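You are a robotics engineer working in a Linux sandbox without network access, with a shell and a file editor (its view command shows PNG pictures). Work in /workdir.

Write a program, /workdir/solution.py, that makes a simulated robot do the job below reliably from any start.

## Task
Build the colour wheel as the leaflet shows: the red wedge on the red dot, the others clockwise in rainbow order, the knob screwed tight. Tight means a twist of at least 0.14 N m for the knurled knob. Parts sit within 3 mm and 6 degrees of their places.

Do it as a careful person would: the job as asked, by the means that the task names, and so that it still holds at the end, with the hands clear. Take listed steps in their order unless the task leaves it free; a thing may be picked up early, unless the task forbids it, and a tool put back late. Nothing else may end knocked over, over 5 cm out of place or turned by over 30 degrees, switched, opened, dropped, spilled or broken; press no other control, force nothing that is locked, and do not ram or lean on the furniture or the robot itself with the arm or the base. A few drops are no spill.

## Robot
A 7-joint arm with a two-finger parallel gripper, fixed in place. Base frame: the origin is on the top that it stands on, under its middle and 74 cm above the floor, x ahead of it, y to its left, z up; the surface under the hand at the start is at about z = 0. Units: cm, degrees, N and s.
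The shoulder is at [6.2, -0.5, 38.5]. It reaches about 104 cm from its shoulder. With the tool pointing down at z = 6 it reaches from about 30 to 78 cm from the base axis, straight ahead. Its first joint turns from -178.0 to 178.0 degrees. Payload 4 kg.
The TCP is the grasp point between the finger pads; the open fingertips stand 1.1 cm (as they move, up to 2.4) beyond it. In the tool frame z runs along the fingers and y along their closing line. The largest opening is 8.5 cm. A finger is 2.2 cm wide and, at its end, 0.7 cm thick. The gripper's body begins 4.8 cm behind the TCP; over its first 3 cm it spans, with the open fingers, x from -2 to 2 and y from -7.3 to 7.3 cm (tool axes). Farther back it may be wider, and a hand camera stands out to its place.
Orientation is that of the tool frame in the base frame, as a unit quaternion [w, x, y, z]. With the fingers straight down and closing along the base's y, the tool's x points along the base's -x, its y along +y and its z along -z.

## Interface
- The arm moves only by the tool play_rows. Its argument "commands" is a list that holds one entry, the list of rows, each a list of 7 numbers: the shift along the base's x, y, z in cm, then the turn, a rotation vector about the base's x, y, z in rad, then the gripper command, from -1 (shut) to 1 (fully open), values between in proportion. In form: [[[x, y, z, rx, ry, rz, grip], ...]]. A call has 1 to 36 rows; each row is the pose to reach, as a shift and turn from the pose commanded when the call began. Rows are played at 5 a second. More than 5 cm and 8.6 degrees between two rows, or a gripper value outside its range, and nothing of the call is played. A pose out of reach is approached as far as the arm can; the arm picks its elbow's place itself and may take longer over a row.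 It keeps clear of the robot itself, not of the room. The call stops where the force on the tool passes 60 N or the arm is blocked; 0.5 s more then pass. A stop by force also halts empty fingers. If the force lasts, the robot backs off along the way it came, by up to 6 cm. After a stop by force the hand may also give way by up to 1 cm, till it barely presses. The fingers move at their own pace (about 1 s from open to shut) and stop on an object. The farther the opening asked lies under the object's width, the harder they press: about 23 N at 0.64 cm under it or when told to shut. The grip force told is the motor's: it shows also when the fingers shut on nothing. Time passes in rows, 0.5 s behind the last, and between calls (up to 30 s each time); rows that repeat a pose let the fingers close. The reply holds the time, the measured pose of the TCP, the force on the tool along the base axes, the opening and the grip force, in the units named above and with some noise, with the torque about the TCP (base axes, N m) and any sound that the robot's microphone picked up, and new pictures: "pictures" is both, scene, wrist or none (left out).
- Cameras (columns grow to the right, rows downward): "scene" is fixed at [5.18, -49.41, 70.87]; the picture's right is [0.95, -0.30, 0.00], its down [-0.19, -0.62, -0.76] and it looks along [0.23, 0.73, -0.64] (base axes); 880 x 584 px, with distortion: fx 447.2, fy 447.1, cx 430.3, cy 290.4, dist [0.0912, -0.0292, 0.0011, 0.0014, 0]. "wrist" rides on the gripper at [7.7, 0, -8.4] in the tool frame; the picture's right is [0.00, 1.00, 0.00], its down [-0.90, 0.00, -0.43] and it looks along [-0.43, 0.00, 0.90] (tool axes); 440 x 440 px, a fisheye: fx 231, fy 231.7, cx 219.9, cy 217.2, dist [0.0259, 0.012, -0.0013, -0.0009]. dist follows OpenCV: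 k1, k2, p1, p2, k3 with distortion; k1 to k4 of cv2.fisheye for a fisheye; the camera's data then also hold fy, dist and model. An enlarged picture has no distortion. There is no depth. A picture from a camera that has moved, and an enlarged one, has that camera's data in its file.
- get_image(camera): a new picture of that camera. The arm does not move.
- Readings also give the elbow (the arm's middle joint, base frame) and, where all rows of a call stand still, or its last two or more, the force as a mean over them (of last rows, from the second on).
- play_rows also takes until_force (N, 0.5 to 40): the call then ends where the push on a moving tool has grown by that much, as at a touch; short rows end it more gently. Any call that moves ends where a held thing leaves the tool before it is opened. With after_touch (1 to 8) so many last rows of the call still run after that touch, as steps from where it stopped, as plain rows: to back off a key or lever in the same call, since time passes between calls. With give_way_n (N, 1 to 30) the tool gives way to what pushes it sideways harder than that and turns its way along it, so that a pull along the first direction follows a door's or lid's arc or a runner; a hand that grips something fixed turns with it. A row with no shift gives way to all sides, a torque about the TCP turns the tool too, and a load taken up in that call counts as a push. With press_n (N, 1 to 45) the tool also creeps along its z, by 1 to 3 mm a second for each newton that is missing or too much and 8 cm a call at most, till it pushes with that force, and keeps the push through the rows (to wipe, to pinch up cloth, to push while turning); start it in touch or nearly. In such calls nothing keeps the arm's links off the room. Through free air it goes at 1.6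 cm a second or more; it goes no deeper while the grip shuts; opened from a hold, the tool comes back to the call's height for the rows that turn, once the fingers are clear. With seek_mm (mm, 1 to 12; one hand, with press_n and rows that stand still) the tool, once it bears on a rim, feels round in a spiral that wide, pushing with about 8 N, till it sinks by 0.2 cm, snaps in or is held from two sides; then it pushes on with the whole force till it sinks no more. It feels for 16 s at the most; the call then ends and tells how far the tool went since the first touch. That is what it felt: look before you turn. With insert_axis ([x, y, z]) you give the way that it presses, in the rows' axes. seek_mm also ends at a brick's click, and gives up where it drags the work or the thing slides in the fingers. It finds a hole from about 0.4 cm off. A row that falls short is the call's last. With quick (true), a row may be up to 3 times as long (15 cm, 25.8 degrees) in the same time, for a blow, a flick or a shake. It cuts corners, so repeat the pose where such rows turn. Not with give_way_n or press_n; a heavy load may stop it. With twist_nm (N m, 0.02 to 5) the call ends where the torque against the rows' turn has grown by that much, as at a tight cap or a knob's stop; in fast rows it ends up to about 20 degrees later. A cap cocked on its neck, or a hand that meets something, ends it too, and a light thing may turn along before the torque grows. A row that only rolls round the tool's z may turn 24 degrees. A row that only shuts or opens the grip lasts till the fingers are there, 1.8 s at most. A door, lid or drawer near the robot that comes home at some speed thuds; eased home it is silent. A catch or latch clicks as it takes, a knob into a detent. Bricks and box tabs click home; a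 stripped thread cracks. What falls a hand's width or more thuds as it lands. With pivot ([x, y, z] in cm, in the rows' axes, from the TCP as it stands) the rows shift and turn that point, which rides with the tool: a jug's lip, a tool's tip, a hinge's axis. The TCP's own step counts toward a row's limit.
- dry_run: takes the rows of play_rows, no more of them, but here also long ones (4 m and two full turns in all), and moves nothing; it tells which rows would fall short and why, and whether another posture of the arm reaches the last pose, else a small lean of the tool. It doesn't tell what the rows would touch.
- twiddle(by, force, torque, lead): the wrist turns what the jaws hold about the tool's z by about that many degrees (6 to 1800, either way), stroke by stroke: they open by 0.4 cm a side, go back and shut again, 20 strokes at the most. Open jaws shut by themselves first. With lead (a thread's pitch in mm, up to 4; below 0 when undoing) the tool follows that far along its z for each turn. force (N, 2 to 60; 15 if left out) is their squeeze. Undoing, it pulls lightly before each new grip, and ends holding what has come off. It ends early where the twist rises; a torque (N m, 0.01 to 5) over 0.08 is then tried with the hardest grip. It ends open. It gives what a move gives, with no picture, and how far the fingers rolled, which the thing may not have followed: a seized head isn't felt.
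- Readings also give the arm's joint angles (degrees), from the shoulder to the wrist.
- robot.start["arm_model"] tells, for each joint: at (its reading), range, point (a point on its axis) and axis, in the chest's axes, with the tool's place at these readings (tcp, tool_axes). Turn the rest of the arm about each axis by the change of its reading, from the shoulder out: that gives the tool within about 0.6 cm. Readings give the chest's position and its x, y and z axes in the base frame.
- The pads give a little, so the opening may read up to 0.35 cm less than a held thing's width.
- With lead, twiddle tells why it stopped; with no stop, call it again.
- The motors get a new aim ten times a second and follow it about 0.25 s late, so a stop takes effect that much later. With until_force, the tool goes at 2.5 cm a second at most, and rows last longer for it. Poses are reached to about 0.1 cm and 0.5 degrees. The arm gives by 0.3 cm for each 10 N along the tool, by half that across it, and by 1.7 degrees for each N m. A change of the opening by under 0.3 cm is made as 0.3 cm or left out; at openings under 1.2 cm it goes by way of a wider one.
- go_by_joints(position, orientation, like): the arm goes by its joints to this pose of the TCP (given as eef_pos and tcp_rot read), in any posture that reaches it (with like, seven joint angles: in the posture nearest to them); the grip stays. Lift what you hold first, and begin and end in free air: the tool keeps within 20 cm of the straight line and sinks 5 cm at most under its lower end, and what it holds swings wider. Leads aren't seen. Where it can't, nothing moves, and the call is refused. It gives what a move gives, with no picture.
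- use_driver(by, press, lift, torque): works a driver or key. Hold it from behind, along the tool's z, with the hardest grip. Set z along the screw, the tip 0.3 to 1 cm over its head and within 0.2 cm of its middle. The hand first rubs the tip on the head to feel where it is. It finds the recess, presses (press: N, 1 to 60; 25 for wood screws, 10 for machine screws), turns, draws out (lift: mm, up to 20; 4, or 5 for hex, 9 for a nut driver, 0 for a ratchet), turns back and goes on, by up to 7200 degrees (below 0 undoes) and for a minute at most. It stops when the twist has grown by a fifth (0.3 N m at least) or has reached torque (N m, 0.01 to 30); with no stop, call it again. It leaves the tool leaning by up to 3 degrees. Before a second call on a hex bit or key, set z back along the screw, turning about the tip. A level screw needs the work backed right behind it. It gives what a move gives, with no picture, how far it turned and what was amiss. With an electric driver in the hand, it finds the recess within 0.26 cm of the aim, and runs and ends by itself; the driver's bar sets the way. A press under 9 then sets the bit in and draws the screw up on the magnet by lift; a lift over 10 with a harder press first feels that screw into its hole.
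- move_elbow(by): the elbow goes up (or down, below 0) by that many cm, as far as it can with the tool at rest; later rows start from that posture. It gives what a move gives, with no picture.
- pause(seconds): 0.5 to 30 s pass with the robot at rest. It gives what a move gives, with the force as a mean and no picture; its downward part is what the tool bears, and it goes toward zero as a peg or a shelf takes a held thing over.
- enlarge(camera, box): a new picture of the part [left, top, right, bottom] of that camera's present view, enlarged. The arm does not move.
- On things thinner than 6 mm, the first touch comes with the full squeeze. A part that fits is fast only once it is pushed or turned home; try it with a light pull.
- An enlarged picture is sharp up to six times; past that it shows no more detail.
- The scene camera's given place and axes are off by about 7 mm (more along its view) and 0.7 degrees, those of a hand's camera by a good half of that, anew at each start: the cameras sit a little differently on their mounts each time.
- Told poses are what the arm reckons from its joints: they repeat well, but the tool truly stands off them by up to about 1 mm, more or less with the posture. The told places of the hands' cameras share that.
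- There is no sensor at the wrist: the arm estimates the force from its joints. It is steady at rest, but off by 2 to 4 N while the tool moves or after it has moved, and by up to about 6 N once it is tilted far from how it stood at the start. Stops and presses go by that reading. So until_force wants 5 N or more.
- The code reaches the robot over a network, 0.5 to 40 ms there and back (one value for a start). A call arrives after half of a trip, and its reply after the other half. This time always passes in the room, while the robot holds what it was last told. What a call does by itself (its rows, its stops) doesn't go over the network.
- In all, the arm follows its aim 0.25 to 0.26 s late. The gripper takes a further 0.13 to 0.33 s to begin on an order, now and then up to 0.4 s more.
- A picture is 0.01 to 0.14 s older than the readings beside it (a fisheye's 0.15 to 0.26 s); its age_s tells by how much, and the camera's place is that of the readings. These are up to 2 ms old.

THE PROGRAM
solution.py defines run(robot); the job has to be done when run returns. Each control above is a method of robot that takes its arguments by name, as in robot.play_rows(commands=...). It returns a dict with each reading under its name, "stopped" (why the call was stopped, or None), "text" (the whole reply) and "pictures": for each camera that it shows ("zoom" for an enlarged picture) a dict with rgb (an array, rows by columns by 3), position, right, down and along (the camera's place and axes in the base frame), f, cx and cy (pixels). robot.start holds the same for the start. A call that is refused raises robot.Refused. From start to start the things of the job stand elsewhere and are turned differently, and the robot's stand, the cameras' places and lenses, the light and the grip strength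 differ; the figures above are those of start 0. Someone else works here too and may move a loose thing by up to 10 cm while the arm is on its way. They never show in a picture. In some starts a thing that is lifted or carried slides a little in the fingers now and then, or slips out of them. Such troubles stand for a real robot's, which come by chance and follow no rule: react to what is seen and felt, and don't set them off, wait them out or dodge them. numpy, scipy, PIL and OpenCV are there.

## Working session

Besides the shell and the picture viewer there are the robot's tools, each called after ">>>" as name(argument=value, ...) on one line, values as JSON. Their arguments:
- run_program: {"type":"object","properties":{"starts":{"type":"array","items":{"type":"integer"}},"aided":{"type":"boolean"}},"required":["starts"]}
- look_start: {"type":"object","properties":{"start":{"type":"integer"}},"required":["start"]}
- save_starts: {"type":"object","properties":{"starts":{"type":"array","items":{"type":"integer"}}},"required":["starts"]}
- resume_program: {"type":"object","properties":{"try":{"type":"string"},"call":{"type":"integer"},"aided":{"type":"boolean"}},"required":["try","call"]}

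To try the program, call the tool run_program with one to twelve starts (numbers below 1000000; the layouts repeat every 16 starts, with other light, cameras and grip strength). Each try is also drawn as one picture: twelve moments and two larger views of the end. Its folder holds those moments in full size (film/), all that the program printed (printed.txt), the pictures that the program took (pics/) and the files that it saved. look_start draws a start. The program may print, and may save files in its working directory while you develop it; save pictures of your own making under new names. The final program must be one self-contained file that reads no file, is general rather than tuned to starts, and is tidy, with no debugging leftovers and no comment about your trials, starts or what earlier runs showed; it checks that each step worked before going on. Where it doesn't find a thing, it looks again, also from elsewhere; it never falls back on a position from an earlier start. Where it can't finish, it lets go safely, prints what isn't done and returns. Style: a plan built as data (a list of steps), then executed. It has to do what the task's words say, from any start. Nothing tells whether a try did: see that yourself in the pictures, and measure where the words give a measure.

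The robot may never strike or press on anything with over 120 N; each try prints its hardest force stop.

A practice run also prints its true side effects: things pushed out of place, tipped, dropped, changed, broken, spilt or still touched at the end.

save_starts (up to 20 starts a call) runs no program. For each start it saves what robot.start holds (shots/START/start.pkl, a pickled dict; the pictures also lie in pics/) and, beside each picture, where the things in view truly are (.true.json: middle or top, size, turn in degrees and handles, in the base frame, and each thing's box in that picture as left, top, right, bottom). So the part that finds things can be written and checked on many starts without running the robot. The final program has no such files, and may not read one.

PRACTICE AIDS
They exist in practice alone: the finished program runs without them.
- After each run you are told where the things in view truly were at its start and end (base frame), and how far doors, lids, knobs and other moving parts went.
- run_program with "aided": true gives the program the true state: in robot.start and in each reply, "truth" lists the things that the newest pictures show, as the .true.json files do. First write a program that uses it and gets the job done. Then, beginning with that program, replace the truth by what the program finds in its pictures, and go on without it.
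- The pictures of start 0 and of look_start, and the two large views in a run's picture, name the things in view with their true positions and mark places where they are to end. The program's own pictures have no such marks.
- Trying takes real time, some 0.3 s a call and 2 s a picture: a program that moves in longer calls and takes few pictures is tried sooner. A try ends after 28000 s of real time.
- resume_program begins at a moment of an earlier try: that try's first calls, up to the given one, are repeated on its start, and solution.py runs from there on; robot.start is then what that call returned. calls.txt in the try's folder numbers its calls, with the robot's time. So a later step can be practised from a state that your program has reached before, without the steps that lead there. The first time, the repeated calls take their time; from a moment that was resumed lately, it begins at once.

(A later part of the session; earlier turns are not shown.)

```bash
cd /workdir/dev; cat p4_fit.py p5_spot.py
```

```text
# ---------------------------------------------------------------- fitting shapes to pictures

def lathe(*profile, count=48):
    return [ring(radius, z, count) for radius, z in profile]


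def loft_edges(outlines):
    """The edges of a surface through the outlines, which run clockwise round a hollow: for each its
    two ends and the normals of the faces on its right and its left, and whether it is sharp."""
    corners = np.array(outlines)
    ahead = np.roll(corners, -1, axis=1)
    faces = unit(np.cross(ahead[:-1] - corners[:-1], corners[1:] - corners[:-1]))
    cap = np.broadcast_to(Z, corners[:1].shape)
    is_solid = len(faces) and np.cross(corners[0], ahead[0])[:, 2].sum() > 0
    below, above = np.concatenate([-cap if is_solid else cap, faces]), np.concatenate([faces, cap])
    sharp = (below * above).sum(-1) < 0.94
    sharp[[0, -1]] = True
    behind = np.roll(faces, 1, axis=1)
    level = corners, ahead, below, above, sharp[..., None]
    upright = corners[:-1], corners[1:], faces, behind, ((behind * faces).sum(-1) < 0.8)[..., None]
    return np.vstack([np.concatenate(kind, -1).reshape(-1, 13) for kind in (level, upright)])


class Shape:
    """Points along the edges that a thing can show in a picture."""

    def __init__(self, solids, spacing, *surfaces, roughness=0.035):
        self.roughness = roughness
        self.solids = Obstacles([(np.eye(4), points) for points in solids])
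        edges = np.vstack([loft_edges(outlines) for outlines in surfaces])
        counts = np.ceil(np.linalg.norm(edges[:, 3:6] - edges[:, :3], axis=1) / spacing).astype(int)
        shares = np.concatenate([(np.arange(count) + 0.5) / count for count in counts])[:, None]
        edges = np.repeat(edges, counts, axis=0)
        self.points = edges[:, :3] * (1 - shares) + edges[:, 3:6] * shares
        self.tangents = unit(edges[:, 3:6] - edges[:, :3])
        self.faces = edges[:, 6:12].reshape(-1, 2, 3)
        self.sharp = edges[:, 12] > 0
        self.convex = (np.cross(self.faces[:, 1], self.faces[:, 0]) * self.tangents).sum(1) > 0

    def visible(self, frame, view, screens=None, most=400):
        """The edge points that the view shows, their pixels and the edges' normals in the picture."""
        eye = placed(inverse(frame), view.eye)
        facing = (self.faces * (eye - self.points)[:, None]).sum(2) > 0
        index = np.flatnonzero(np.where(facing.all(1), self.sharp, facing.any(1) & self.convex))
        index = index[::len(index) // most + 1]
        index = index[~self.solids.hide(self.points[index], eye, -0.07)]
        if screens is not None:
            index = index[~screens.hide(placed(frame, self.points[index]), view.eye, 0.08)]
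        points = self.points[index]
        pixels = view.pixels(placed(frame, points))
        along = unit(view.pixels(placed(frame, points + 0.01 * self.tangents[index])) - pixels)
        inside = view.inside(pixels, 4)
        return points[inside], pixels[inside], along[inside, ::-1] * [1, -1]


POCKET = [sector(2.92, 7.38, 0.145, z)[::-1] for z in (POCKET_FLOOR, WHEEL_TOP)]
WEDGE_SHAPE = Shape([WEDGE], 0.2, WEDGE.reshape(4, -1, 3))
SHAPES = {
    "stand": Shape(SOLIDS["stand"], 0.3,
                   lathe((6.48, 0), (6.48, 1.2), (6.08, 1.6), count=120),
                   lathe((1.7, 1.6), (1.2, CONE_TOP), count=24),
                   lathe((0.4, CONE_TOP), (0.4, SPINDLE_TOP), count=24)),
    "bush": Shape(SOLIDS["bush"], 0.15, lathe((0.54, -1.25), (1, -1.25), (1, 1.25), (0.54, 1.25))),
    "wheel": Shape([drum(7.8, 0, POCKET_FLOOR), SOLIDS["wheel"][1]], 0.35,
                   lathe((7.8, 0), (7.8, WHEEL_TOP), count=150),
                   lathe((1.05, WHEEL_TOP), (1.05, HUB_TOP), (0.435, HUB_TOP), count=24),
                   [ring(0.5, WHEEL_TOP, 16, 2.03)],
                   *[placed(about(Z, SECTOR * pocket), POCKET) for pocket in range(len(COLOURS))]),
    "knob": Shape(SOLIDS["knob"], 0.15,
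                  lathe((0.45, -1), (0.9, -1), (0.9, -0.5), count=32),
                  lathe((1.58, -0.5), (1.58, 1), (0.48, 1)), roughness=0.1),
    **{colour: WEDGE_SHAPE for colour in COLOURS},
    **{name: Shape(outlines[:1], 0.7, outlines, roughness=0.12) for name, (_, outlines) in PROPS.items()},
}


def hand_solids(tool, width):
    """The fingers and the gripper's body, as far as they can hide things from the hand's camera."""
    half, tip = width / 2, fingertip(width)
    finger = [block((-1.15, 1.15), (half - 0.05, half + 0.8), (tip - 3.9, tip)),
              block((-1.4, 1.4), (half + 0.3, half + 1.5), (tip - 5, tip - 1)),
              np.vstack([block((-2, 2), (half - 0.1, half + 3.2), (tip - 4.2,)), block((-2, 2), (0.7, 7.3), (-6.5,))])]
    body = np.vstack([block((-2, 2), (-4, 4), (-4.8,)), block((-3.8, 3.8), (-4, 4), (-12, -7.5))])
    solids = finger + [points * [1, -1, 1] for points in finger] + [body]
    return [(tool, points) for points in solids]


def find_edges(view, pixels, normals, reach):
    """Along each normal, the offset of the clearest edge within reach, and how clear it is (0 to 1)."""
    offsets = np.arange(-reach - 5, reach + 5.1, 0.5)
    line = pixels[:, None] + offsets[:, None] * normals[:, None]
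    along = normals[:, None, ::-1] * [1, -1]
    colours = sum(sample(view.smooth, line + aside * along) for aside in (-2, 0, 2)) / 3
    slope = np.linalg.norm(colours[:, 2:] - colours[:, :-2], axis=2)
    offsets = offsets[1:-1]
    peaks = (slope >= np.roll(slope, 1, 1)) & (slope >= np.roll(slope, -1, 1)) & (np.abs(offsets) <= reach)
    clear = np.maximum(slope - np.percentile(slope, 25, axis=1, keepdims=True) - 0.5, 0) * peaks
    clear /= clear + 0.03 * (colours.mean((1, 2))[:, None] + 40)
    best = np.clip((clear * np.exp(-0.3 * (offsets / reach) ** 2)).argmax(1), 1, len(offsets) - 2)
    rows = np.arange(len(best))
    before, top, after = slope[rows, best - 1], slope[rows, best], slope[rows, best + 1]
    between = np.clip((before - after) / np.minimum(before - 2 * top + after, -1e-9), -1, 1) / 4
    return offsets[best] + between, clear[rows, best]


Fit = namedtuple("Fit", "frame match remount")
POSTURE_ERROR = 0.05


def refine(shape, frame, views, spread, others=(), axes=None, reaches=(0.3, 0.15, 0.08, 0, 0), remount=(1e-4,) * 6):
    """Moves the shape onto the edges in the views. The match is the share of its edges that are found.

    spread is how far the pose may be off, in cm and degrees, along and about the given axes, and remount
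    the same for the camera on the hand. Each of several views may also be off by the arm's own error.
    """
    pivot = pose(None if axes is None else axes[:3, :3], frame[:3, 3])
    local = inverse(pivot) @ frame
    sigma = np.reshape([spread, remount], (4, 3)) * [[1], [np.pi / 180], [1], [np.pi / 180]]
    sigma = np.r_[sigma.ravel(), np.full(3 * len(views), POSTURE_ERROR if len(views) > 1 else 1e-4)]
    screens = [Obstacles([*hand_solids(view.tool, view.width), *others]) for view in views]
    picks = [np.eye(12, len(sigma)) for _ in views]
    for number, pick in enumerate(picks):
        pick[6:9, 12 + 3 * number:15 + 3 * number] = np.eye(3)
    state, match = np.zeros(len(sigma)), 0.0

    def across(view, points, normals, steps):
        pixels = view.pixels(placed(nudged(pivot, steps) @ local, points), nudged(view.camera, steps[6:]))
        return (pixels * normals).sum(1)

    for reach in reaches:
        rows = []
        for view, screen, pick in zip(views, screens, picks):
            steps = pick @ state
            points, pixels, normals = shape.visible(nudged(pivot, steps) @ local, view.corrected(steps[6:]), screen)
            if len(points):
                within = max(2.0, max(shape.roughness, reach) * view.scale(frame[:3, 3]))
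                offsets, clear = find_edges(view, pixels, normals, within)
                slopes = np.array([across(view, points, normals, steps + step) for step in np.eye(12) * 1e-5])
                slopes = (slopes - (pixels * normals).sum(1)).T * 1e5 @ pick
                rows.append(np.c_[slopes, offsets, clear, np.full(len(clear), within / 4)])
        if sum(map(len, rows)) < 20:
            return Fit(frame, 0.0, np.zeros(6))
        rows = np.vstack(rows)
        slopes, (offsets, clear, slack) = rows[:, :-3], rows[:, -3:].T
        change = np.zeros(len(state))
        for _ in range(6):
            weights = clear ** 2 / (slack ** 2 + (slopes @ change - offsets) ** 2) / 4
            change = np.linalg.solve(slopes.T * weights @ slopes + np.diag(sigma ** -2),
                                     slopes.T @ (weights * offsets) - state / sigma ** 2)
        state += change
        match = float(np.mean(clear / (1 + ((slopes @ change - offsets) / slack / 1.5) ** 4)))
    return Fit(nudged(pivot, state) @ local, match, state[6:12])


def edge_maps(view, tolerance):
    """For eight edge directions, how clear an edge runs within tolerance px of each place; and their scale."""
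    scale = min(1.0, 2 / tolerance)
    small = cv2.resize(view.smooth, None, fx=scale, fy=scale, interpolation=cv2.INTER_AREA)
    right, down = cv2.Sobel(small, -1, 1, 0) / 8, cv2.Sobel(small, -1, 0, 1) / 8
    light = cv2.blur(small.mean(2), (9, 9)) + 40
    maps = []
    for cos, sin, _ in ring(1, 0, 16)[:8]:
        slope = np.linalg.norm(cos * right + sin * down, axis=2)
        slope = slope - 1.2 * np.linalg.norm(cos * down - sin * right, axis=2) - 0.5 * cv2.blur(slope, (7, 7))
        clear = np.maximum(slope, 0) / (np.maximum(slope, 0) + 0.025 * light)
        maps.append(cv2.GaussianBlur(cv2.dilate(clear.astype(np.float32), np.ones((3, 3))), (0, 0), 1))
    return np.array(maps), scale


def search(shape, frames, shifts, step, views, spread, others=(), axes=None, keep=5):
    """Tries each pose with each shift, refines the likeliest ones and gives the best with its match."""
    middle = np.mean(frames, axis=0)[:3, 3]
    scores = np.zeros((len(frames), len(shifts)))
    for view in views:
        maps, scale = edge_maps(view, step * view.scale(middle) / 2)
        moves = np.rint((view.pixels(middle + shifts) - view.pixels(middle)) * scale).astype(int)
        pad = int(min(np.abs(moves).max(), 300)) + 1
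        maps = np.pad(maps, ((0, 0), (pad, pad), (pad, pad)))
        moves = np.clip(moves, -pad, pad) @ [1, maps.shape[2]]
        fingers = Obstacles(hand_solids(view.tool, view.width))
        for row, frame in zip(scores, frames):
            _, pixels, normals = shape.visible(frame, view, fingers, most=110)
            spots = ((pixels + 0.5) * scale).astype(int) + pad
            ways = np.rint(np.arctan2(normals[:, 1], normals[:, 0]) * 8 / np.pi).astype(int) % 8
            index = np.ravel_multi_index((ways, spots[:, 1], spots[:, 0]), maps.shape)
            row += maps.ravel()[index + moves[:, None]].sum(1) / (len(index) + 10)
    rows = sorted({0, *np.argsort(-scores.max(1))[:keep]})
    guesses = [shifted(frames[row], shifts[scores[row].argmax()]) for row in rows]
    fits = [refine(shape, guess, views, spread, others, axes, (step * 0.6, step * 0.3, 0.06, 0)) for guess in guesses]
    best = max(fits, key=lambda fit: fit.match)
    hops = np.diag(np.repeat([0.25, 0.3 / np.abs(shape.points).max()], 3))[np.array(spread) >= np.repeat([0.25, 5], 3)]
    for _ in range(3):
        pivot = pose(None if axes is None else axes[:3, :3], best.frame[:3, 3])
        guesses = [nudged(pivot, hop) @ inverse(pivot) @ best.frame for hop in (*hops, *-hops)]
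        fits = [refine(shape, guess, views, spread, others, axes, (0.1, 0, 0)) for guess in guesses]
        better = max(fits, key=lambda fit: fit.match)
        if better.match < best.match + 0.015:
            break
        best = better
    return best


# ---------------------------------------------------------------- spotting things

# Hue, its half width (degrees) and the least saturation, in the plane of logarithmic colour ratios.
TINTS = {"red": (34, 15, 0.4), "orange": (61, 11, 0.55), "yellow": (85, 10, 0.6), "green": (150, 28, 0.22),
         "teal": (207, 23, 0.25), "blue": (257, 24, 0.28), "purple": (320, 30, 0.17),
         "bush": (79, 14, 0.52), "wood": (70, 16, 0.25)}
CELL = 0.2


def hues(colours):
    red, green, blue = np.moveaxis(np.log(colours + 8), -1, 0)
    across, up = (red - green) / np.sqrt(2), (red + green - 2 * blue) / np.sqrt(6)
    return np.degrees(np.arctan2(up, across)), np.hypot(across, up)


def tinted(colours, name):
    """How well each colour fits the thing, from 0 to 1."""
    hue, saturation = hues(colours)
    middle, width, least = TINTS[name]
    off = np.abs((hue - middle + 180) % 360 - 180)
    return np.clip((width - off) / 4 + 0.5, 0, 1) * np.clip((saturation - least) / 0.06 + 0.5, 0, 1)


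def from_above(view, middle, half, z, cell=CELL):
    """The view laid onto a level square: its points, their colours, and which of them it shows."""
    steps = np.arange(-half, half + cell / 2, cell)
    points = np.dstack([*np.meshgrid(middle[0] + steps, middle[1] + steps), np.full((len(steps),) * 2, z)])
    pixels = view.pixels(points)
    shown = view.inside(pixels) & ((points - view.eye) @ view.camera[:3, 2] > 1)
    return points, sample(view.smooth, np.clip(pixels, -1, 2000)), shown


def band_mean(values, shown, inner, outer):
    """The mean of the shown values between two distances (cm) from each place."""
    size = int(outer / CELL) + 1
    off = np.hypot(*np.mgrid[-size:size + 1, -size:size + 1]) * CELL
    kernel = ((off >= inner) & (off <= outer)).astype(np.float32)
    total, count = (cv2.filter2D(image.astype(np.float32), -1, kernel, borderType=cv2.BORDER_CONSTANT)
                    for image in (values * shown, shown))
    return total / np.maximum(count, 0.6 * kernel.sum())


def presence(name, colours, shown):
    """How much each place of a view from above looks like the part; about 0.2 and more is worth a look."""
    if name in COLOURS:
        tint = tinted(colours, name)
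        return band_mean(tint, shown, 0, 2.0) - band_mean(tint, shown, 4.5, 5.5)
    if name == "bush":
        tint = tinted(colours, name)
        return band_mean(tint, shown, 0, 1.1) - 2 * band_mean(tint, shown, 2.2, 2.8)
    light = colours.mean(2) + 20
    if name == "knob":
        ground = cv2.medianBlur(colours.astype(np.uint8), 41).astype(np.float32)
        odd = np.linalg.norm(colours - ground, axis=2) / (ground.mean(2) + 20)
        odd = np.minimum(3 * odd, 1) * (hues(colours)[1] < TINTS["wood"][2]) * (light > 0.55 * ground.mean(2) + 20)
        return band_mean(odd, shown, 0, 1.6) - band_mean(odd, shown, 3, 4)
    radius = SOLIDS[name][0][:, 0].max()
    dark = (light < 0.78 * np.percentile(light[shown], 70)) & (hues(colours)[1] < 0.2)
    if name == "wheel":
        dark = np.max([dark, *(tinted(colours, colour) for colour in COLOURS)], axis=0)
    return band_mean(dark, shown, radius - 2, radius - 0.4) - band_mean(dark, shown, radius + 0.5, radius + 1.5)


def spot(name, views, middle, bench, half=24):
    """The places about the middle, and at its height, where the part may be; the likeliest first."""
    found = []
    for view in views:
        points, colours, shown = from_above(view, middle, half, middle[2])
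        screens = Obstacles(hand_solids(view.tool, view.width) + bench.fixtures())
        coarse = screens.hide(points[::6, ::6].reshape(-1, 3), view.eye, 0.3).reshape(points[::6, ::6].shape[:2])
        shown &= cv2.resize(coarse.astype(np.uint8), shown.shape, interpolation=cv2.INTER_NEAREST) == 0
        if not shown.any():
            continue
        likeness = presence(name, colours, shown)
        peaks = (likeness == cv2.dilate(likeness, np.ones((21, 21)))) & (likeness > 0.12)
        for patch in range(1, (patches := cv2.connectedComponents(peaks.astype(np.uint8)))[0]):
            here = patches[1] == patch
            found.append((likeness[here].max(), points[here].mean(0)))
    places = []
    while found:
        first = max(found, key=lambda peak: peak[0])[1]
        near = [peak for peak in found if np.linalg.norm(peak[1] - first) < 2.5]
        found = [peak for peak in found if np.linalg.norm(peak[1] - first) >= 2.5]
        places.append((sum(peak[0] for peak in near), np.mean([peak[1] for peak in near], axis=0)))
    places.sort(key=lambda place: -place[0])
    return [place for _, place in places if not bench.taken(place, name)]


def find_bench(views):
    """The bench frame from the two boards in wide views, and how well they were seen (0 to 1)."""
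    cell, half, size = 1.0, 130, 66
    wood, vivid, seen = np.zeros((3, 2 * half + 1, 2 * half + 1), np.float32)
    for view in views:
        _, colours, shown = from_above(view, (0, 0), half, BOARD_TOP, cell)
        shown &= colours.max(2) > 45
        wood += shown * tinted(colours, "wood") * (hues(colours)[1] < 0.55)
        vivid += shown * np.max([tinted(colours, name) for name in COLOURS], axis=0)
        seen += shown
    wood, vivid, bare = (image / np.maximum(seen, 1) for image in (wood, vivid, np.maximum(seen - wood - vivid, 0)))
    offsets = np.dstack([*np.meshgrid(*[np.arange(-size, size + 1) * cell] * 2), np.zeros((2 * size + 1,) * 2)])
    places = np.dstack(np.meshgrid(*[np.arange(-half, half + 1) * cell] * 2))
    boards = [placed(PROPS[name][0], PROPS[name][1][0])[:, :2] for name in BOARDS]
    best = None
    for yaw in range(0, 360, 3):
        local = placed(about(Z, -yaw), offsets)[..., :2]
        first, second = ((np.abs(local - board.mean(0)) - np.ptp(board, axis=0) / 2).max(2) for board in boards)
        outside = np.minimum(first, second)
        kernels = (outside < 0) - 1.0 * ((outside > 0) & (outside < 4)), 1.0 * (first < 0), -0.25 * (outside < 0)
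        score = sum(cv2.filter2D(image, -1, kernel.astype(np.float32), borderType=cv2.BORDER_CONSTANT)
                    for image, kernel in zip((wood, vivid, bare), kernels)) / (outside < 0).sum()
        score *= places @ about(Z, yaw)[:2, 1] > -10
        if best is None or score.max() > best[1]:
            best = at(*places.reshape(-1, 2)[score.argmax()]) @ about(Z, yaw), float(score.max())
    return best


def grid(xs, ys, zs, step):
    return block(*[np.linspace(low, high, int(round((high - low) / step)) + 1) for low, high in (xs, ys, zs)])


def leans(tilts, count):
    return [about(axis, tilt) for tilt in tilts for axis in (ring(1, 0, count) if tilt % 180 else [X])]


# The ways that a part may lie, with the heights of its origin: first the usual ones, then those after a fall.
WEDGE_SIDES = about(Y, 90), about(Y, -90), about(X, 90) @ about(Z, SECTOR / 2)
WEDGE_LIES = (([lean @ yaw for lean in leans((0, 22), 8) for yaw in yaws(12)], (1, 2.8)),
              ([lean @ yaw for lean in leans((45, 68), 12) for yaw in yaws(15)]
               + [yaw @ side for yaw in yaws(12) for side in WEDGE_SIDES], (2, 4)))
LIES = {
    "stand": (([np.eye(4)], (0, 0)),),
    "bush": ((leans((0, 22, 45, 68, 90), 20), (1, 3)),),
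    "wheel": ((yaws(SECTOR / 17)[:17], (0, BOARD_TOP)),
              ([lean @ yaw for lean in leans((8, 18, 30, 42), 12) for yaw in yaws(SECTOR / 6)[:6]], (1, 6))),
    "knob": ((leans((0, 18, 36, 54, 72, 90, 180), 20), (1, 3)), (leans((108, 126, 144, 162), 20), (1, 3))),
    **{colour: WEDGE_LIES for colour in COLOURS},
}
ANY_WAY = (0.5, 0.5, 0.5, 15, 15, 15)


def tint_share(name, points, views, others=()):
    """The share of these points that the views show in the thing's colour."""
    shares = []
    for view in views:
        hidden = Obstacles([*hand_solids(view.tool, view.width), *others]).hide(points, view.eye, 0.1)
        pixels = view.pixels(points[~hidden])
        pixels = pixels[view.inside(pixels)]
        if len(pixels):
            shares.extend(tinted(sample(view.smooth, pixels[None]), name)[0])
    return float(np.mean(shares)) if shares else 0.0


def to_red_dots(wheel, views):
    """The wheel's frame turned by whole pockets until its x points to the red dots."""
    dots = np.vstack([ring(0.3, WHEEL_TOP, 8, 2.03), ring(0.5, POCKET_FLOOR, 8, 5.2)])
    turned = [wheel @ about(Z, SECTOR * pocket) for pocket in range(len(COLOURS))]
    return max(turned, key=lambda frame: tint_share("red", placed(frame, dots[:8]), views)
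               + 0.5 * tint_share("red", placed(frame, dots[8:]), views))


def in_colour(name, frame, views, others=()):
    """Whether the part's colour shows where the pose puts it; parts without a colour always pass."""
    return name not in TINTS or tint_share(name, placed(frame, 0.7 * SOLIDS[name][0]), views, others) > 0.35


def identify(name, views, place, bench, attitudes, heights):
    """The pose of the part near the place and between two heights, and how well it matches the views."""
    others = bench.solids(bench.group(name))
    layers = int((heights[1] - heights[0]) / (0.9 if name == "wheel" else 2.1)) + 1
    half = (heights[1] - heights[0]) / layers / 2
    frames = [at(*place[:2], heights[0] + (2 * layer + 1) * half) @ attitude
              for layer in range(layers) for attitude in attitudes]
    shifts = grid((-1.5, 1.5), (-1.5, 1.5), (-half, half), 0.3)
    spread = (0.5, 0.5, 0.03, 0.1, 0.1, 0.1) if name == "stand" else ANY_WAY
    frame, match, _ = search(SHAPES[name], frames, shifts, 0.4, views, spread, others)
    if name == "wheel":
        frame, match, _ = refine(SHAPES[name], to_red_dots(frame, views), views, ANY_WAY, others, reaches=(0.1, 0))
    if name in TINTS and frame[2, 2] < 0:
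        frame = frame @ about(X, 180)
    is_likely = in_colour(name, frame, views, others) and (name == "wheel" or not bench.taken(frame[:3, 3], name))
    return frame, match * is_likely


def locate_prop(name, views, frame):
    """The best fit of a board or the tub within a few cm and degrees of the frame."""
    shifts = grid((-2.5, 2.5), (-2.5, 2.5), (0, 0), 0.5)
    fits = [search(SHAPES[name], [frame @ at(x, y) @ about(Z, yaw) for yaw in np.arange(-6, 6.1, 1.5)], shifts, 0.7,
                   views, (0.5, 0.5, 0.03, 0.1, 0.1, 3), keep=3) for x, y in product((-2, 2), repeat=2)]
    return max(fits, key=lambda fit: fit.match)


def grounded(name, frame):
    """The pose put right onto the bench top or a board, if it all but rests there."""
    level = with_axis(frame, Z) if angle(frame[:3, 2], Z) < 4 else frame
    height = placed(level, np.vstack(SOLIDS[name]))[:, 2].min()
    drop = min((height, height - BOARD_TOP), key=abs)
    return shifted(level, -drop * Z) if abs(drop) < 0.25 else frame


def between_fingers(name, view, frame):
    """The fit of a held part, which may have slid along the pads or turned between them since it was at the frame."""
    shape, tool = SHAPES[name], view.tool
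    steady = refine(shape, frame, [view], (0.15, 0.1, 0.04, 1.5, 1.5, 1.5), axes=tool, reaches=(0.15, 0.08, 0, 0))
    pads = tool @ at(z=fingertip(view.width) - 0.5)
    slides = grid((-1.2, 1.2), (0, 0), (-1.2, 1.2), 0.4)
    shifts = grid((-0.2, 0.2), (0, 0), (-0.2, 0.2), 0.1) @ tool[:3, :3].T
    fits = [search(shape, [pads @ at(*slide) @ about(Y, turn) @ inverse(pads) @ frame for slide in slides], shifts,
                   0.12 + extent(name) / 40, [view], (0.3, 0.1, 0.3, 3, 8, 3), axes=tool, keep=2)
            for turn in range(-48, 49, 6)]
    slid = max(fits, key=lambda fit: fit.match)
    return slid if slid.match > steady.match + 0.04 else steady
```

```bash
cd /workdir/dev; cat p6_scout.py p7_hands.py
```

```text
# ---------------------------------------------------------------- looking for things

# Places in the bench frame: where the things are laid out, and where else to look for one.
STAND_AREA, WEDGE_AREA, WHEEL_AREA = (-26, -3, 2.2), (-1, 0, 2.2), (-52, -4, 2.2)
SEARCH_AREAS = (STAND_AREA, WEDGE_AREA, WHEEL_AREA, (-15, -22, 2.2), (-42, -26, 2.2), (-66, -22, 2.2), (-25, 14, 2.2))
ON_WHEEL = SEATS["wheel"].pose[2, 3] + WHEEL_TOP
MOUNTING_ERROR = (0.25, 0.25, 0.6, 0.45, 0.45, 0.45)
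CLEAR_MATCH, FAIR_MATCH = 0.42, 0.3


class Scout:
    """Keeps the map of the bench up to date."""

    def __init__(self, arm):
        self.arm, self.eyes, self.bench = arm, Eyes(arm), None

    def look(self, point, radius, count=2, reach=21, slope=-0.33):
        """Pictures of the point's surroundings from different sides, taken with the hand empty."""
        self.arm.grip(WIDEST)
        views = []
        for _ in range(count):
            tool, joints = viewpoint(self.arm, self.eyes, self.bench, point, reach, slope, [view.eye for view in views])
            self.arm.travel(tool, joints, self.bench.airspace(), hand_balls(WIDEST))
            views.append(self.eyes.close_up(drum(radius, -1, 1.5) + point))
        return views

    def overlook(self, middle):
        return self.look(middle, 20, reach=34, slope=-0.14)

    def picture_of(self, name):
        return self.eyes.close_up(placed(self.bench.parts[name], drum(extent(name) + 1, -1, 2)))

    def map_bench(self):
        """Finds the two boards in wide views, rolling the hand for more of them if need be."""
        views, start = [self.eyes.scene()], self.arm.aim
        for roll in (0, 70, -70):
            if roll:
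                self.arm.slide(start @ about(Z, roll))
            views.append(self.eyes.wide())
            frame, score = find_bench(views)
            if score > 0.3:
                self.bench = Bench(frame)
                return
        self.arm.slide(start)
        raise Trouble("the boards were not found")

    def calibrate(self):
        """Finds the stand, and corrects the camera's mounting until views of it from three sides agree."""
        for place in self.leads("stand"):
            for _ in range(3):
                views = self.look(place * [1, 1, 0] + 2 * Z, 9, count=3, reach=26)
                guesses = [identify("stand", [view], place, self.bench, *LIES["stand"][0])[0] for view in views]
                frame, match, remount = refine(SHAPES["stand"], at(*np.mean(guesses, axis=0)[:3, 3]), views,
                                               (1, 1, 0.03, 0.1, 0.1, 0.01), self.bench.fixtures(),
                                               reaches=(0.8, 0.5, 0.3, 0.15, 0, 0), remount=MOUNTING_ERROR)
                if match < CLEAR_MATCH:
                    break
                self.eyes.mounting = nudged(self.eyes.mounting, remount)
                place = frame[:3, 3]
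                if np.linalg.norm(remount[:3]) < 0.15:
                    self.bench.update("stand", grounded("stand", frame))
                    return
        raise Trouble("the stand was not found")

    def survey(self, area, names):
        """Notes where the named props and loose parts are in an area of the bench."""
        bench = self.bench
        middle = placed(bench.frame, area)
        views = self.overlook(middle)
        for name in names:
            if name in PROPS:
                frame, match, _ = locate_prop(name, views, bench.frame @ PROPS[name][0])
                if name == "wedge board" and match > CLEAR_MATCH:
                    bench.anchor(frame)
                if match > FAIR_MATCH:
                    bench.props[name] = frame
                continue
            places = [place for place in spot(name, views, middle, bench) if np.linalg.norm(place - middle) < 23]
            fits = [identify(name, views, place, bench, *LIES[name][0]) for place in places[:3]]
            frame, match = max(fits, key=lambda fit: fit[1], default=(None, 0))
            if match > FAIR_MATCH:
                bench.update(name, grounded(name, frame))

    def survey_around(self, name):
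        """Notes anew where the loose parts near this one are."""
        bench = self.bench
        if name in bench.parts:
            near = [other for other, frame in bench.parts.items()
                    if other not in bench.fitted and distance(frame, bench.parts[name]) < 20]
            self.survey(placed(inverse(bench.frame), [*bench.parts[name][:2, 3], 2.2]), near)

    def leads(self, name):
        """Places to look for the part: where it last was, then those that wide views suggest."""
        bench = self.bench
        middles = list(placed(bench.frame, SEARCH_AREAS))
        if name in bench.parts:
            last = bench.parts[name][:3, 3]
            yield last
            middles = sorted([np.r_[last[:2], 2.2], *middles], key=lambda middle: np.linalg.norm(middle - last))
        for middle in middles:
            try:
                views = self.overlook(middle)
            except Trouble:
                continue
            places = [] if name == "wheel" and name in bench.fitted else spot(name, views, middle, bench)[:3]
            if "wheel" in bench.fitted:
                high = spot(name, views, np.r_[middle[:2], ON_WHEEL + (name != "wheel") * 1.6], bench)
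                axle = bench.parts["wheel"][:3, 3]
                places = [place for place in high if np.linalg.norm(place - axle) < 8 + 8 * (name == "wheel")][:2] + places
            yield from places

    def examine(self, name, place):
        """Measures the part's pose if it is near the place. Gives the views, or None if it isn't there."""
        bench = self.bench
        try:
            views = self.look(place, extent(name) + 1.8, reach=19 + extent(name) / 2)
        except Trouble:
            return None
        if name in bench.fitted:
            return views if self.follow(name, views, place) else None
        for attitudes, heights in LIES[name]:
            if name != "wheel" and place[2] > ON_WHEEL:
                heights = ON_WHEEL, ON_WHEEL + 3.5
            frame, match = identify(name, views, place, bench, attitudes, heights)
            if match > CLEAR_MATCH:
                bench.update(name, grounded(name, frame))
                return views
        return None

    def follow(self, name, views, place):
        """Measures the stand or the wheel on it, with all that it carries. Gives whether the views show it."""
        bench = self.bench
        before = bench.parts[name]
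        found, _ = identify(name, views, place, bench, LIES[name][0][0], (before[2, 3],) * 2)
        for guess in (before, found):
            bench.update(name, guess)
            try:
                self.track(name, views, CLEAR_MATCH)
                return True
            except Trouble:
                bench.update(name, before)
        return False

    def find(self, name):
        for place in self.leads(name):
            if views := self.examine(name, place):
                return views
        raise Trouble(f"the {name} was not found")

    def track(self, name, views, least=FAIR_MATCH):
        """Corrects the pose of a part that should be all but where it was last seen."""
        bench = self.bench
        before, others = bench.parts[name], bench.solids([name])
        tilt, turn = {"stand": (0.1, 0.01), "bush": (0.5, 0.01), "knob": (0.5, 0.01)}.get(name, (0.7, 3))
        spread = 0.3, 0.3, 0.1 if name in bench.fitted else 0.03, tilt, tilt, turn
        frames = [before @ about(Z, turn * steps) for steps in (0, 1, -1, 2, -2)]
        frame, match, _ = search(SHAPES[name], frames, grid((-0.4, 0.4), (-0.4, 0.4), (0, 0), 0.2), 0.3,
                                 views, spread, others, before, keep=2)
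        if match < least or distance(frame, before) > 0.7 or not in_colour(name, frame, views, others):
            raise Trouble(f"the {name} is no longer where it was")
        bench.update(name, frame)

    def seen_in_seat(self, name, views, sunk=0.0):
        """Whether the views show the part in its seat, or sunk by that much into it."""
        bench = self.bench
        seat, others = shifted(bench.seat(name), -sunk * Z), bench.solids([name])
        if name == "wheel":
            frame, match = identify(name, views, seat[:3, 3], bench, LIES[name][0][0], (seat[2, 3],) * 2)
        else:
            side, tilt = (0.15, 5) if name in COLOURS else (0.05, 1)
            frame, match, _ = search(SHAPES[name], [seat], grid((0, 0), (0, 0), (-0.9, 0.9), 0.15), 0.3,
                                     views, (side, side, 0.3, tilt, tilt, 3), others)
        seated = (match > FAIR_MATCH and distance(frame, seat) < 0.3 and angle(frame[:3, 2], seat[:3, 2]) < 5
                  and in_colour(name, frame, views, others))
        if seated:
            bench.parts[name] = frame if name == "wheel" else seat
        return seated


# ---------------------------------------------------------------- choosing a grasp

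# A pinch closes about a point of the part, at one of the yaws, with the fingertips one of the depths beyond it.
Pinch = namedtuple("Pinch", "cost point width yaws rolls depths")
ALL_ROUND = range(0, 360, 15)
WEDGE_PINCHES = [Pinch(0, (0, 0, 0), 4.3, (90, -90), (0, 5, -5, 10, -10), (0, -0.25, -0.45)),
                 *[Pinch(0, (0.37, -0.56 * side, 0), 5.33, (side * SECTOR / 2, side * SECTOR / 2 + 180), (0, 6, -6),
                         (0.3, 0, -0.3)) for side in (1, -1)]]
PINCHES = {
    "bush": [Pinch(0, (0, 0, 0), 2.0, ALL_ROUND, (0,), (0.6, 0.2, -0.2))],
    "wheel": [Pinch(0, (0, 0, 1.9), 2.1, ALL_ROUND, (0,), (0.45, 0.25, 0.05))],
    "knob": [Pinch(0, (0, 0, 0.25), 3.2, ALL_ROUND, (0,), (0.7, 0.35, 0))],
    **{colour: WEDGE_PINCHES for colour in COLOURS},
}
PITCHES = (0, *[sign * pitch for pitch in (7, 14, 21, 28, 36, 45, 55, 70, 90) for sign in (1, -1)])
RELEASE = 0.8

# The tool's pose on the part as the fingers close, and once they have squared the part between them.
Grasp = namedtuple("Grasp", "cost part tool hold width opening")
# A straight way down to a tool pose, from a hover pose at cruising height.
Descent = namedtuple("Descent", "cost tool hover joints")


def load_balls(name, hold):
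    """Balls in the tool frame that mark out the part in the hand."""
    points = placed(inverse(hold), np.vstack(SOLIDS[name])[::3])
    return np.c_[points, np.zeros(len(points))]


def descent(bench, obstacles, tool, hand, load, ways, near, least_gap=0.12):
    """The handiest descent along one of the ways, or None."""
    gap = obstacles.gap(hand, tool)
    if gap < least_gap:
        return None
    balls, best = np.vstack([hand, load]), None
    for way in ways:
        length = max(CRUISE - lowest(balls, tool), 2.5) / way[2]
        path = [shifted(tool, rise * way) for rise in np.linspace(length, 0, 9)]
        found = posture(path[::4], obstacles, near)
        if found and bench.airspace().gap(balls, path[0]) > 1:
            least = min(obstacles.gap(hand, step) for step in path)
            cost = found[1] + 4 * max(0, 0.45 - least)
            if least >= least_gap and (best is None or cost < best.cost):
                best = Descent(cost, tool, path[0], found[0])
    return best


def deliveries(bench, name, grasp, goals, near, least_gap=0.12):
    """The descents that bring the held part to one of the goals."""
    obstacles, hand = bench.obstacles([name]), hand_balls(grasp.width + RELEASE)
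    for goal in goals:
        if way := descent(bench, obstacles, goal @ grasp.hold, hand, load_balls(name, grasp.hold), [Z], near, least_gap):
            yield way


def grasps(name, frame):
    """All ways to take the part from above or aslant, with how awkward each is."""
    for part, pinch in product([frame, frame @ about(X, 180)] if name in TINTS else [frame], PINCHES[name]):
        for yaw, pitch, roll in product(pinch.yaws, PITCHES, pinch.rolls):
            square = at(*pinch.point) @ about(Z, yaw) @ DOWN @ about(Y, pitch)
            tilt = angle((part @ square)[:3, 2], -Z)
            if tilt < 60:
                for (shallow, depth), spare in product(enumerate(pinch.depths), (1.8, 1.1)):
                    back = at(z=depth - fingertip(pinch.width))
                    cost = pinch.cost + abs(pitch) / 10 + abs(roll) / 3 + max(0, tilt - 25) / 10 + shallow + (spare < 1.5)
                    yield Grasp(cost, part, square @ about(X, roll) @ back, square @ back, pinch.width, pinch.width + spare)


def choose_grasp(bench, name, goals, near, failed):
    """The best grasp that also lets the part be put at one of the goals, with its descent; or None.

    Grasps like those that have failed come last."""
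    obstacles, best, count = bench.obstacles(), None, 0

    def awkward(grasp):
        tool = grasp.part @ grasp.tool
        return grasp.cost + 4 * sum(distance(tool, other) < 1.5 and np.linalg.norm(turn_between(tool, other)) < 0.3
                                    for other in failed)

    for cost, grasp in sorted(((awkward(grasp), grasp) for grasp in grasps(name, bench.parts[name])), key=lambda pair: pair[0]):
        if best is not None and (cost > best[0] - 0.8 or count > 60):
            break
        tool = grasp.part @ grasp.tool
        hand = hand_balls(grasp.opening) + [0, 0, fingertip(grasp.width) - fingertip(grasp.opening), 0]
        ways = unit(Z - tool[2, 1] * tool[:3, 1]), -tool[:3, 2]
        way = descent(bench, obstacles, tool, hand, load_balls(name, grasp.hold), ways, near)
        count += way is not None and best is not None
        if way and (best is None or cost + way.cost < best[0]) and any(deliveries(bench, name, grasp, goals, way.joints)):
            best = cost + way.cost, grasp, way
    return best and best[1:]


def seats(bench, name):
    return [bench.seat(name) @ yaw for yaw in yaws(360 if name in COLOURS else 30)]


def rests(bench, name, attitude, drop=0.0):
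    """Poses in which the part, so tilted, lies on a free spot or is a little above it."""
    spot = bench.free_spot(name, bench.parts[name][:3, 3])
    height = drop - placed(attitude, np.vstack(SOLIDS[name]))[:, 2].min()
    return [shifted(yaw @ attitude, spot + height * Z) for yaw in yaws(30)]


# ---------------------------------------------------------------- handling

class Hand:
    """Takes parts, carries them and puts them down."""

    def __init__(self, arm, scout):
        self.arm, self.scout = arm, scout
        self.name = self.grasp = None
        self.failed = []

    @property
    def bench(self):
        return self.scout.bench

    def balls(self):
        hand = hand_balls(self.grasp.width if self.name else self.arm.opening)
        return np.vstack([hand, load_balls(self.name, self.grasp.hold)]) if self.name else hand

    def hover(self, way):
        self.arm.travel(way.hover, way.joints, self.bench.airspace(), self.balls())

    def rise(self):
        """Goes straight up to cruising height."""
        height = CRUISE - lowest(self.balls(), self.arm.aim)
        if height > 1:
            self.arm.move(shifted(self.arm.aim, height * Z), 0.7)

    def check_hold(self):
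        """Notes where the held part is by now, and that it still is between the fingers."""
        name = self.name
        self.bench.parts[name] = self.arm.tool @ inverse(self.grasp.hold)
        if self.arm.width < 0.8:
            self.name = None
            self.bench.parts[name] = at(*self.arm.tool[:2, 3], 1.2)
            raise Trouble(f"the {name} slipped out of the fingers")

    def pick(self, name, grasp, way):
        arm, bench = self.arm, self.bench
        self.hover(way)
        arm.grip(grasp.opening)
        bench.parts[name] = grasp.part
        self.scout.track(name, [self.scout.picture_of(name)])
        tool = bench.parts[name] @ grasp.tool
        back = way.hover[:3, 3] - way.tool[:3, 3]
        self.failed.append(tool)
        if not arm.can_slide(tool):
            raise Trouble(f"the {name} is out of reach this way")
        arm.settle(shifted(tool, back))
        touched = (arm.slide(shifted(arm.aim, 2 * unit(back) - back), 0.5, until_force=9)
                   or arm.slide(shifted(arm.aim, -2 * unit(back)), 0.2, until_force=7))
        if not touched or distance(arm.tool, tool) < 0.25:
            arm.grip(0)
        if arm.opening or abs(arm.width - grasp.width + 0.08) > 0.35:
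            arm.grip(grasp.opening)
            arm.move(shifted(tool, back), 0.7)
            raise Trouble(f"the fingers {'met something' if touched else 'closed badly'} at the {name}")
        self.failed.pop()
        missed = inverse(tool) @ arm.tool
        self.name, self.grasp = name, grasp._replace(hold=grasp.hold @ at(missed[0, 3], 0, missed[2, 3]))
        arm.slide(shifted(tool, back), 0.7)
        self.check_hold()

    def regard_held(self):
        """Measures how the part sits in the fingers; it may have slid along them or turned between them."""
        self.check_hold()
        name, arm = self.name, self.arm
        frame, match, _ = between_fingers(name, self.scout.picture_of(name), self.bench.parts[name])
        if match < FAIR_MATCH:
            raise Trouble(f"the {name} can't be made out in the fingers")
        self.grasp = self.grasp._replace(hold=inverse(frame) @ arm.tool)
        self.check_hold()

    def regard_base(self):
        """Measures the part that is to carry the held one, stepping aside if that one hides it."""
        arm, bench, eyes, name = self.arm, self.bench, self.scout.eyes, self.name
        base, start = SEATS[name].base, arm.aim
        aside = unit(-start[:3, 0] * [1, 1, 0])

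        def merit(step):
            tool = shifted(start, step * aside)
            if step and not (posture([start, tool], bench.airspace(), arm.joints)
                             and bench.airspace().gap(self.balls(), tool) > 1):
                return -np.inf
            held = [(tool @ inverse(self.grasp.hold), points) for points in SOLIDS[name]]
            view = View(eyes.lens.picture, tool @ eyes.mounting)
            seen = SHAPES[base].visible(bench.parts[base], view, Obstacles(hand_solids(tool, arm.width) + held))[0]
            return len(seen) - 4 * step

        step = max((0, 6, 9, 12, 15, 18) if name == "wheel" else (0,), key=merit)
        if step:
            arm.slide(shifted(start, step * aside))
            self.check_hold()
        self.scout.track(base, [self.scout.picture_of(base)], CLEAR_MATCH)
        if step:
            arm.slide(start)

    def squared(self, goal):
        """The tool's pose that puts the held part at the goal, at the yaw that it has now."""
        held = with_axis(self.arm.tool @ inverse(self.grasp.hold), goal[:3, 2])
        return pose(held[:3, :3], goal[:3, 3]) @ self.grasp.hold

    def line_up(self):
        """Brings the held part over its seat and measures both. Gives the tool's pose at the seat."""
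        name = self.name
        for _ in range(4):
            ways = deliveries(self.bench, name, self.grasp, seats(self.bench, name), self.arm.joints, -0.05)
            way = min(ways, key=lambda way: way.cost, default=None)
            if way is None:
                break
            self.hover(way)
            self.check_hold()
            self.regard_base()
            self.regard_held()
            seat = self.bench.seat(name)
            tool = seat @ self.grasp.hold if name in COLOURS else self.squared(seat)
            if distance(tool, way.tool) < 0.5 and np.linalg.norm(turn_between(tool, way.tool)) < 0.09:
                return tool
        raise Trouble(f"the {name} sits too badly in the fingers to be fitted")

    def sink(self, tool, entry, feel):
        """Lowers the held part from over its seat. Gives whether it came to rest in it."""
        arm = self.arm
        height = arm.tool[2, 3] - tool[2, 3]
        arm.settle(shifted(tool, height * Z))
        if arm.lower(height - entry - 0.5, 0.4, force=8):
            return False
        arm.settle(shifted(tool, (entry + 0.5) * Z))
        touched = arm.lower(1.0, 0.1)
        if touched and feel and arm.tool[2, 3] - tool[2, 3] > entry / 2:
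            arm.call("play_rows", commands=arm.rows([np.zeros(6)] * 2), press_n=8, seek_mm=4, insert_axis=[0, 0, -1])
        elif not touched:
            touched = arm.lower(entry + 0.1, 0.2)
        return bool(touched) and arm.width > 0.8 and abs(arm.tool[2, 3] - tool[2, 3]) < min(0.4, entry * 0.55)

    def release(self):
        self.check_hold()
        self.name = None
        self.arm.grip(self.grasp.width + RELEASE)
        self.rise()

    def insert(self):
        name = self.name
        for attempt in range(3):
            if self.sink(self.line_up(), SEATS[name].entry, feel=True):
                self.release()
                return
            self.check_hold()
            self.rise()
        raise Trouble(f"the {name} did not go into its seat")

    def set_down(self):
        """Puts the held part on a free spot: upright if the grasp allows, else as near to that as it can."""
        name, arm, bench = self.name, self.arm, self.bench
        self.check_hold()
        present = pose(bench.parts[name][:3, :3])
        attitudes = np.eye(4), with_axis(present, unit(present[:3, 2] * [1, 1, 0] + 1e-6 * X)), present
        for attitude, drop in product(attitudes, (0, 0.5, 1.2)):
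            if ways := list(deliveries(bench, name, self.grasp, rests(bench, name, attitude, drop), arm.joints)):
                break
        else:
            raise Trouble(f"the {name} can't be set down")
        way = min(ways, key=lambda way: way.cost)
        self.hover(way)
        self.check_hold()
        if not arm.lower(way.hover[2, 3] - way.tool[2, 3] - 1.5, 0.5, force=8):
            arm.lower(2.2, 0.15)
        self.release()
```

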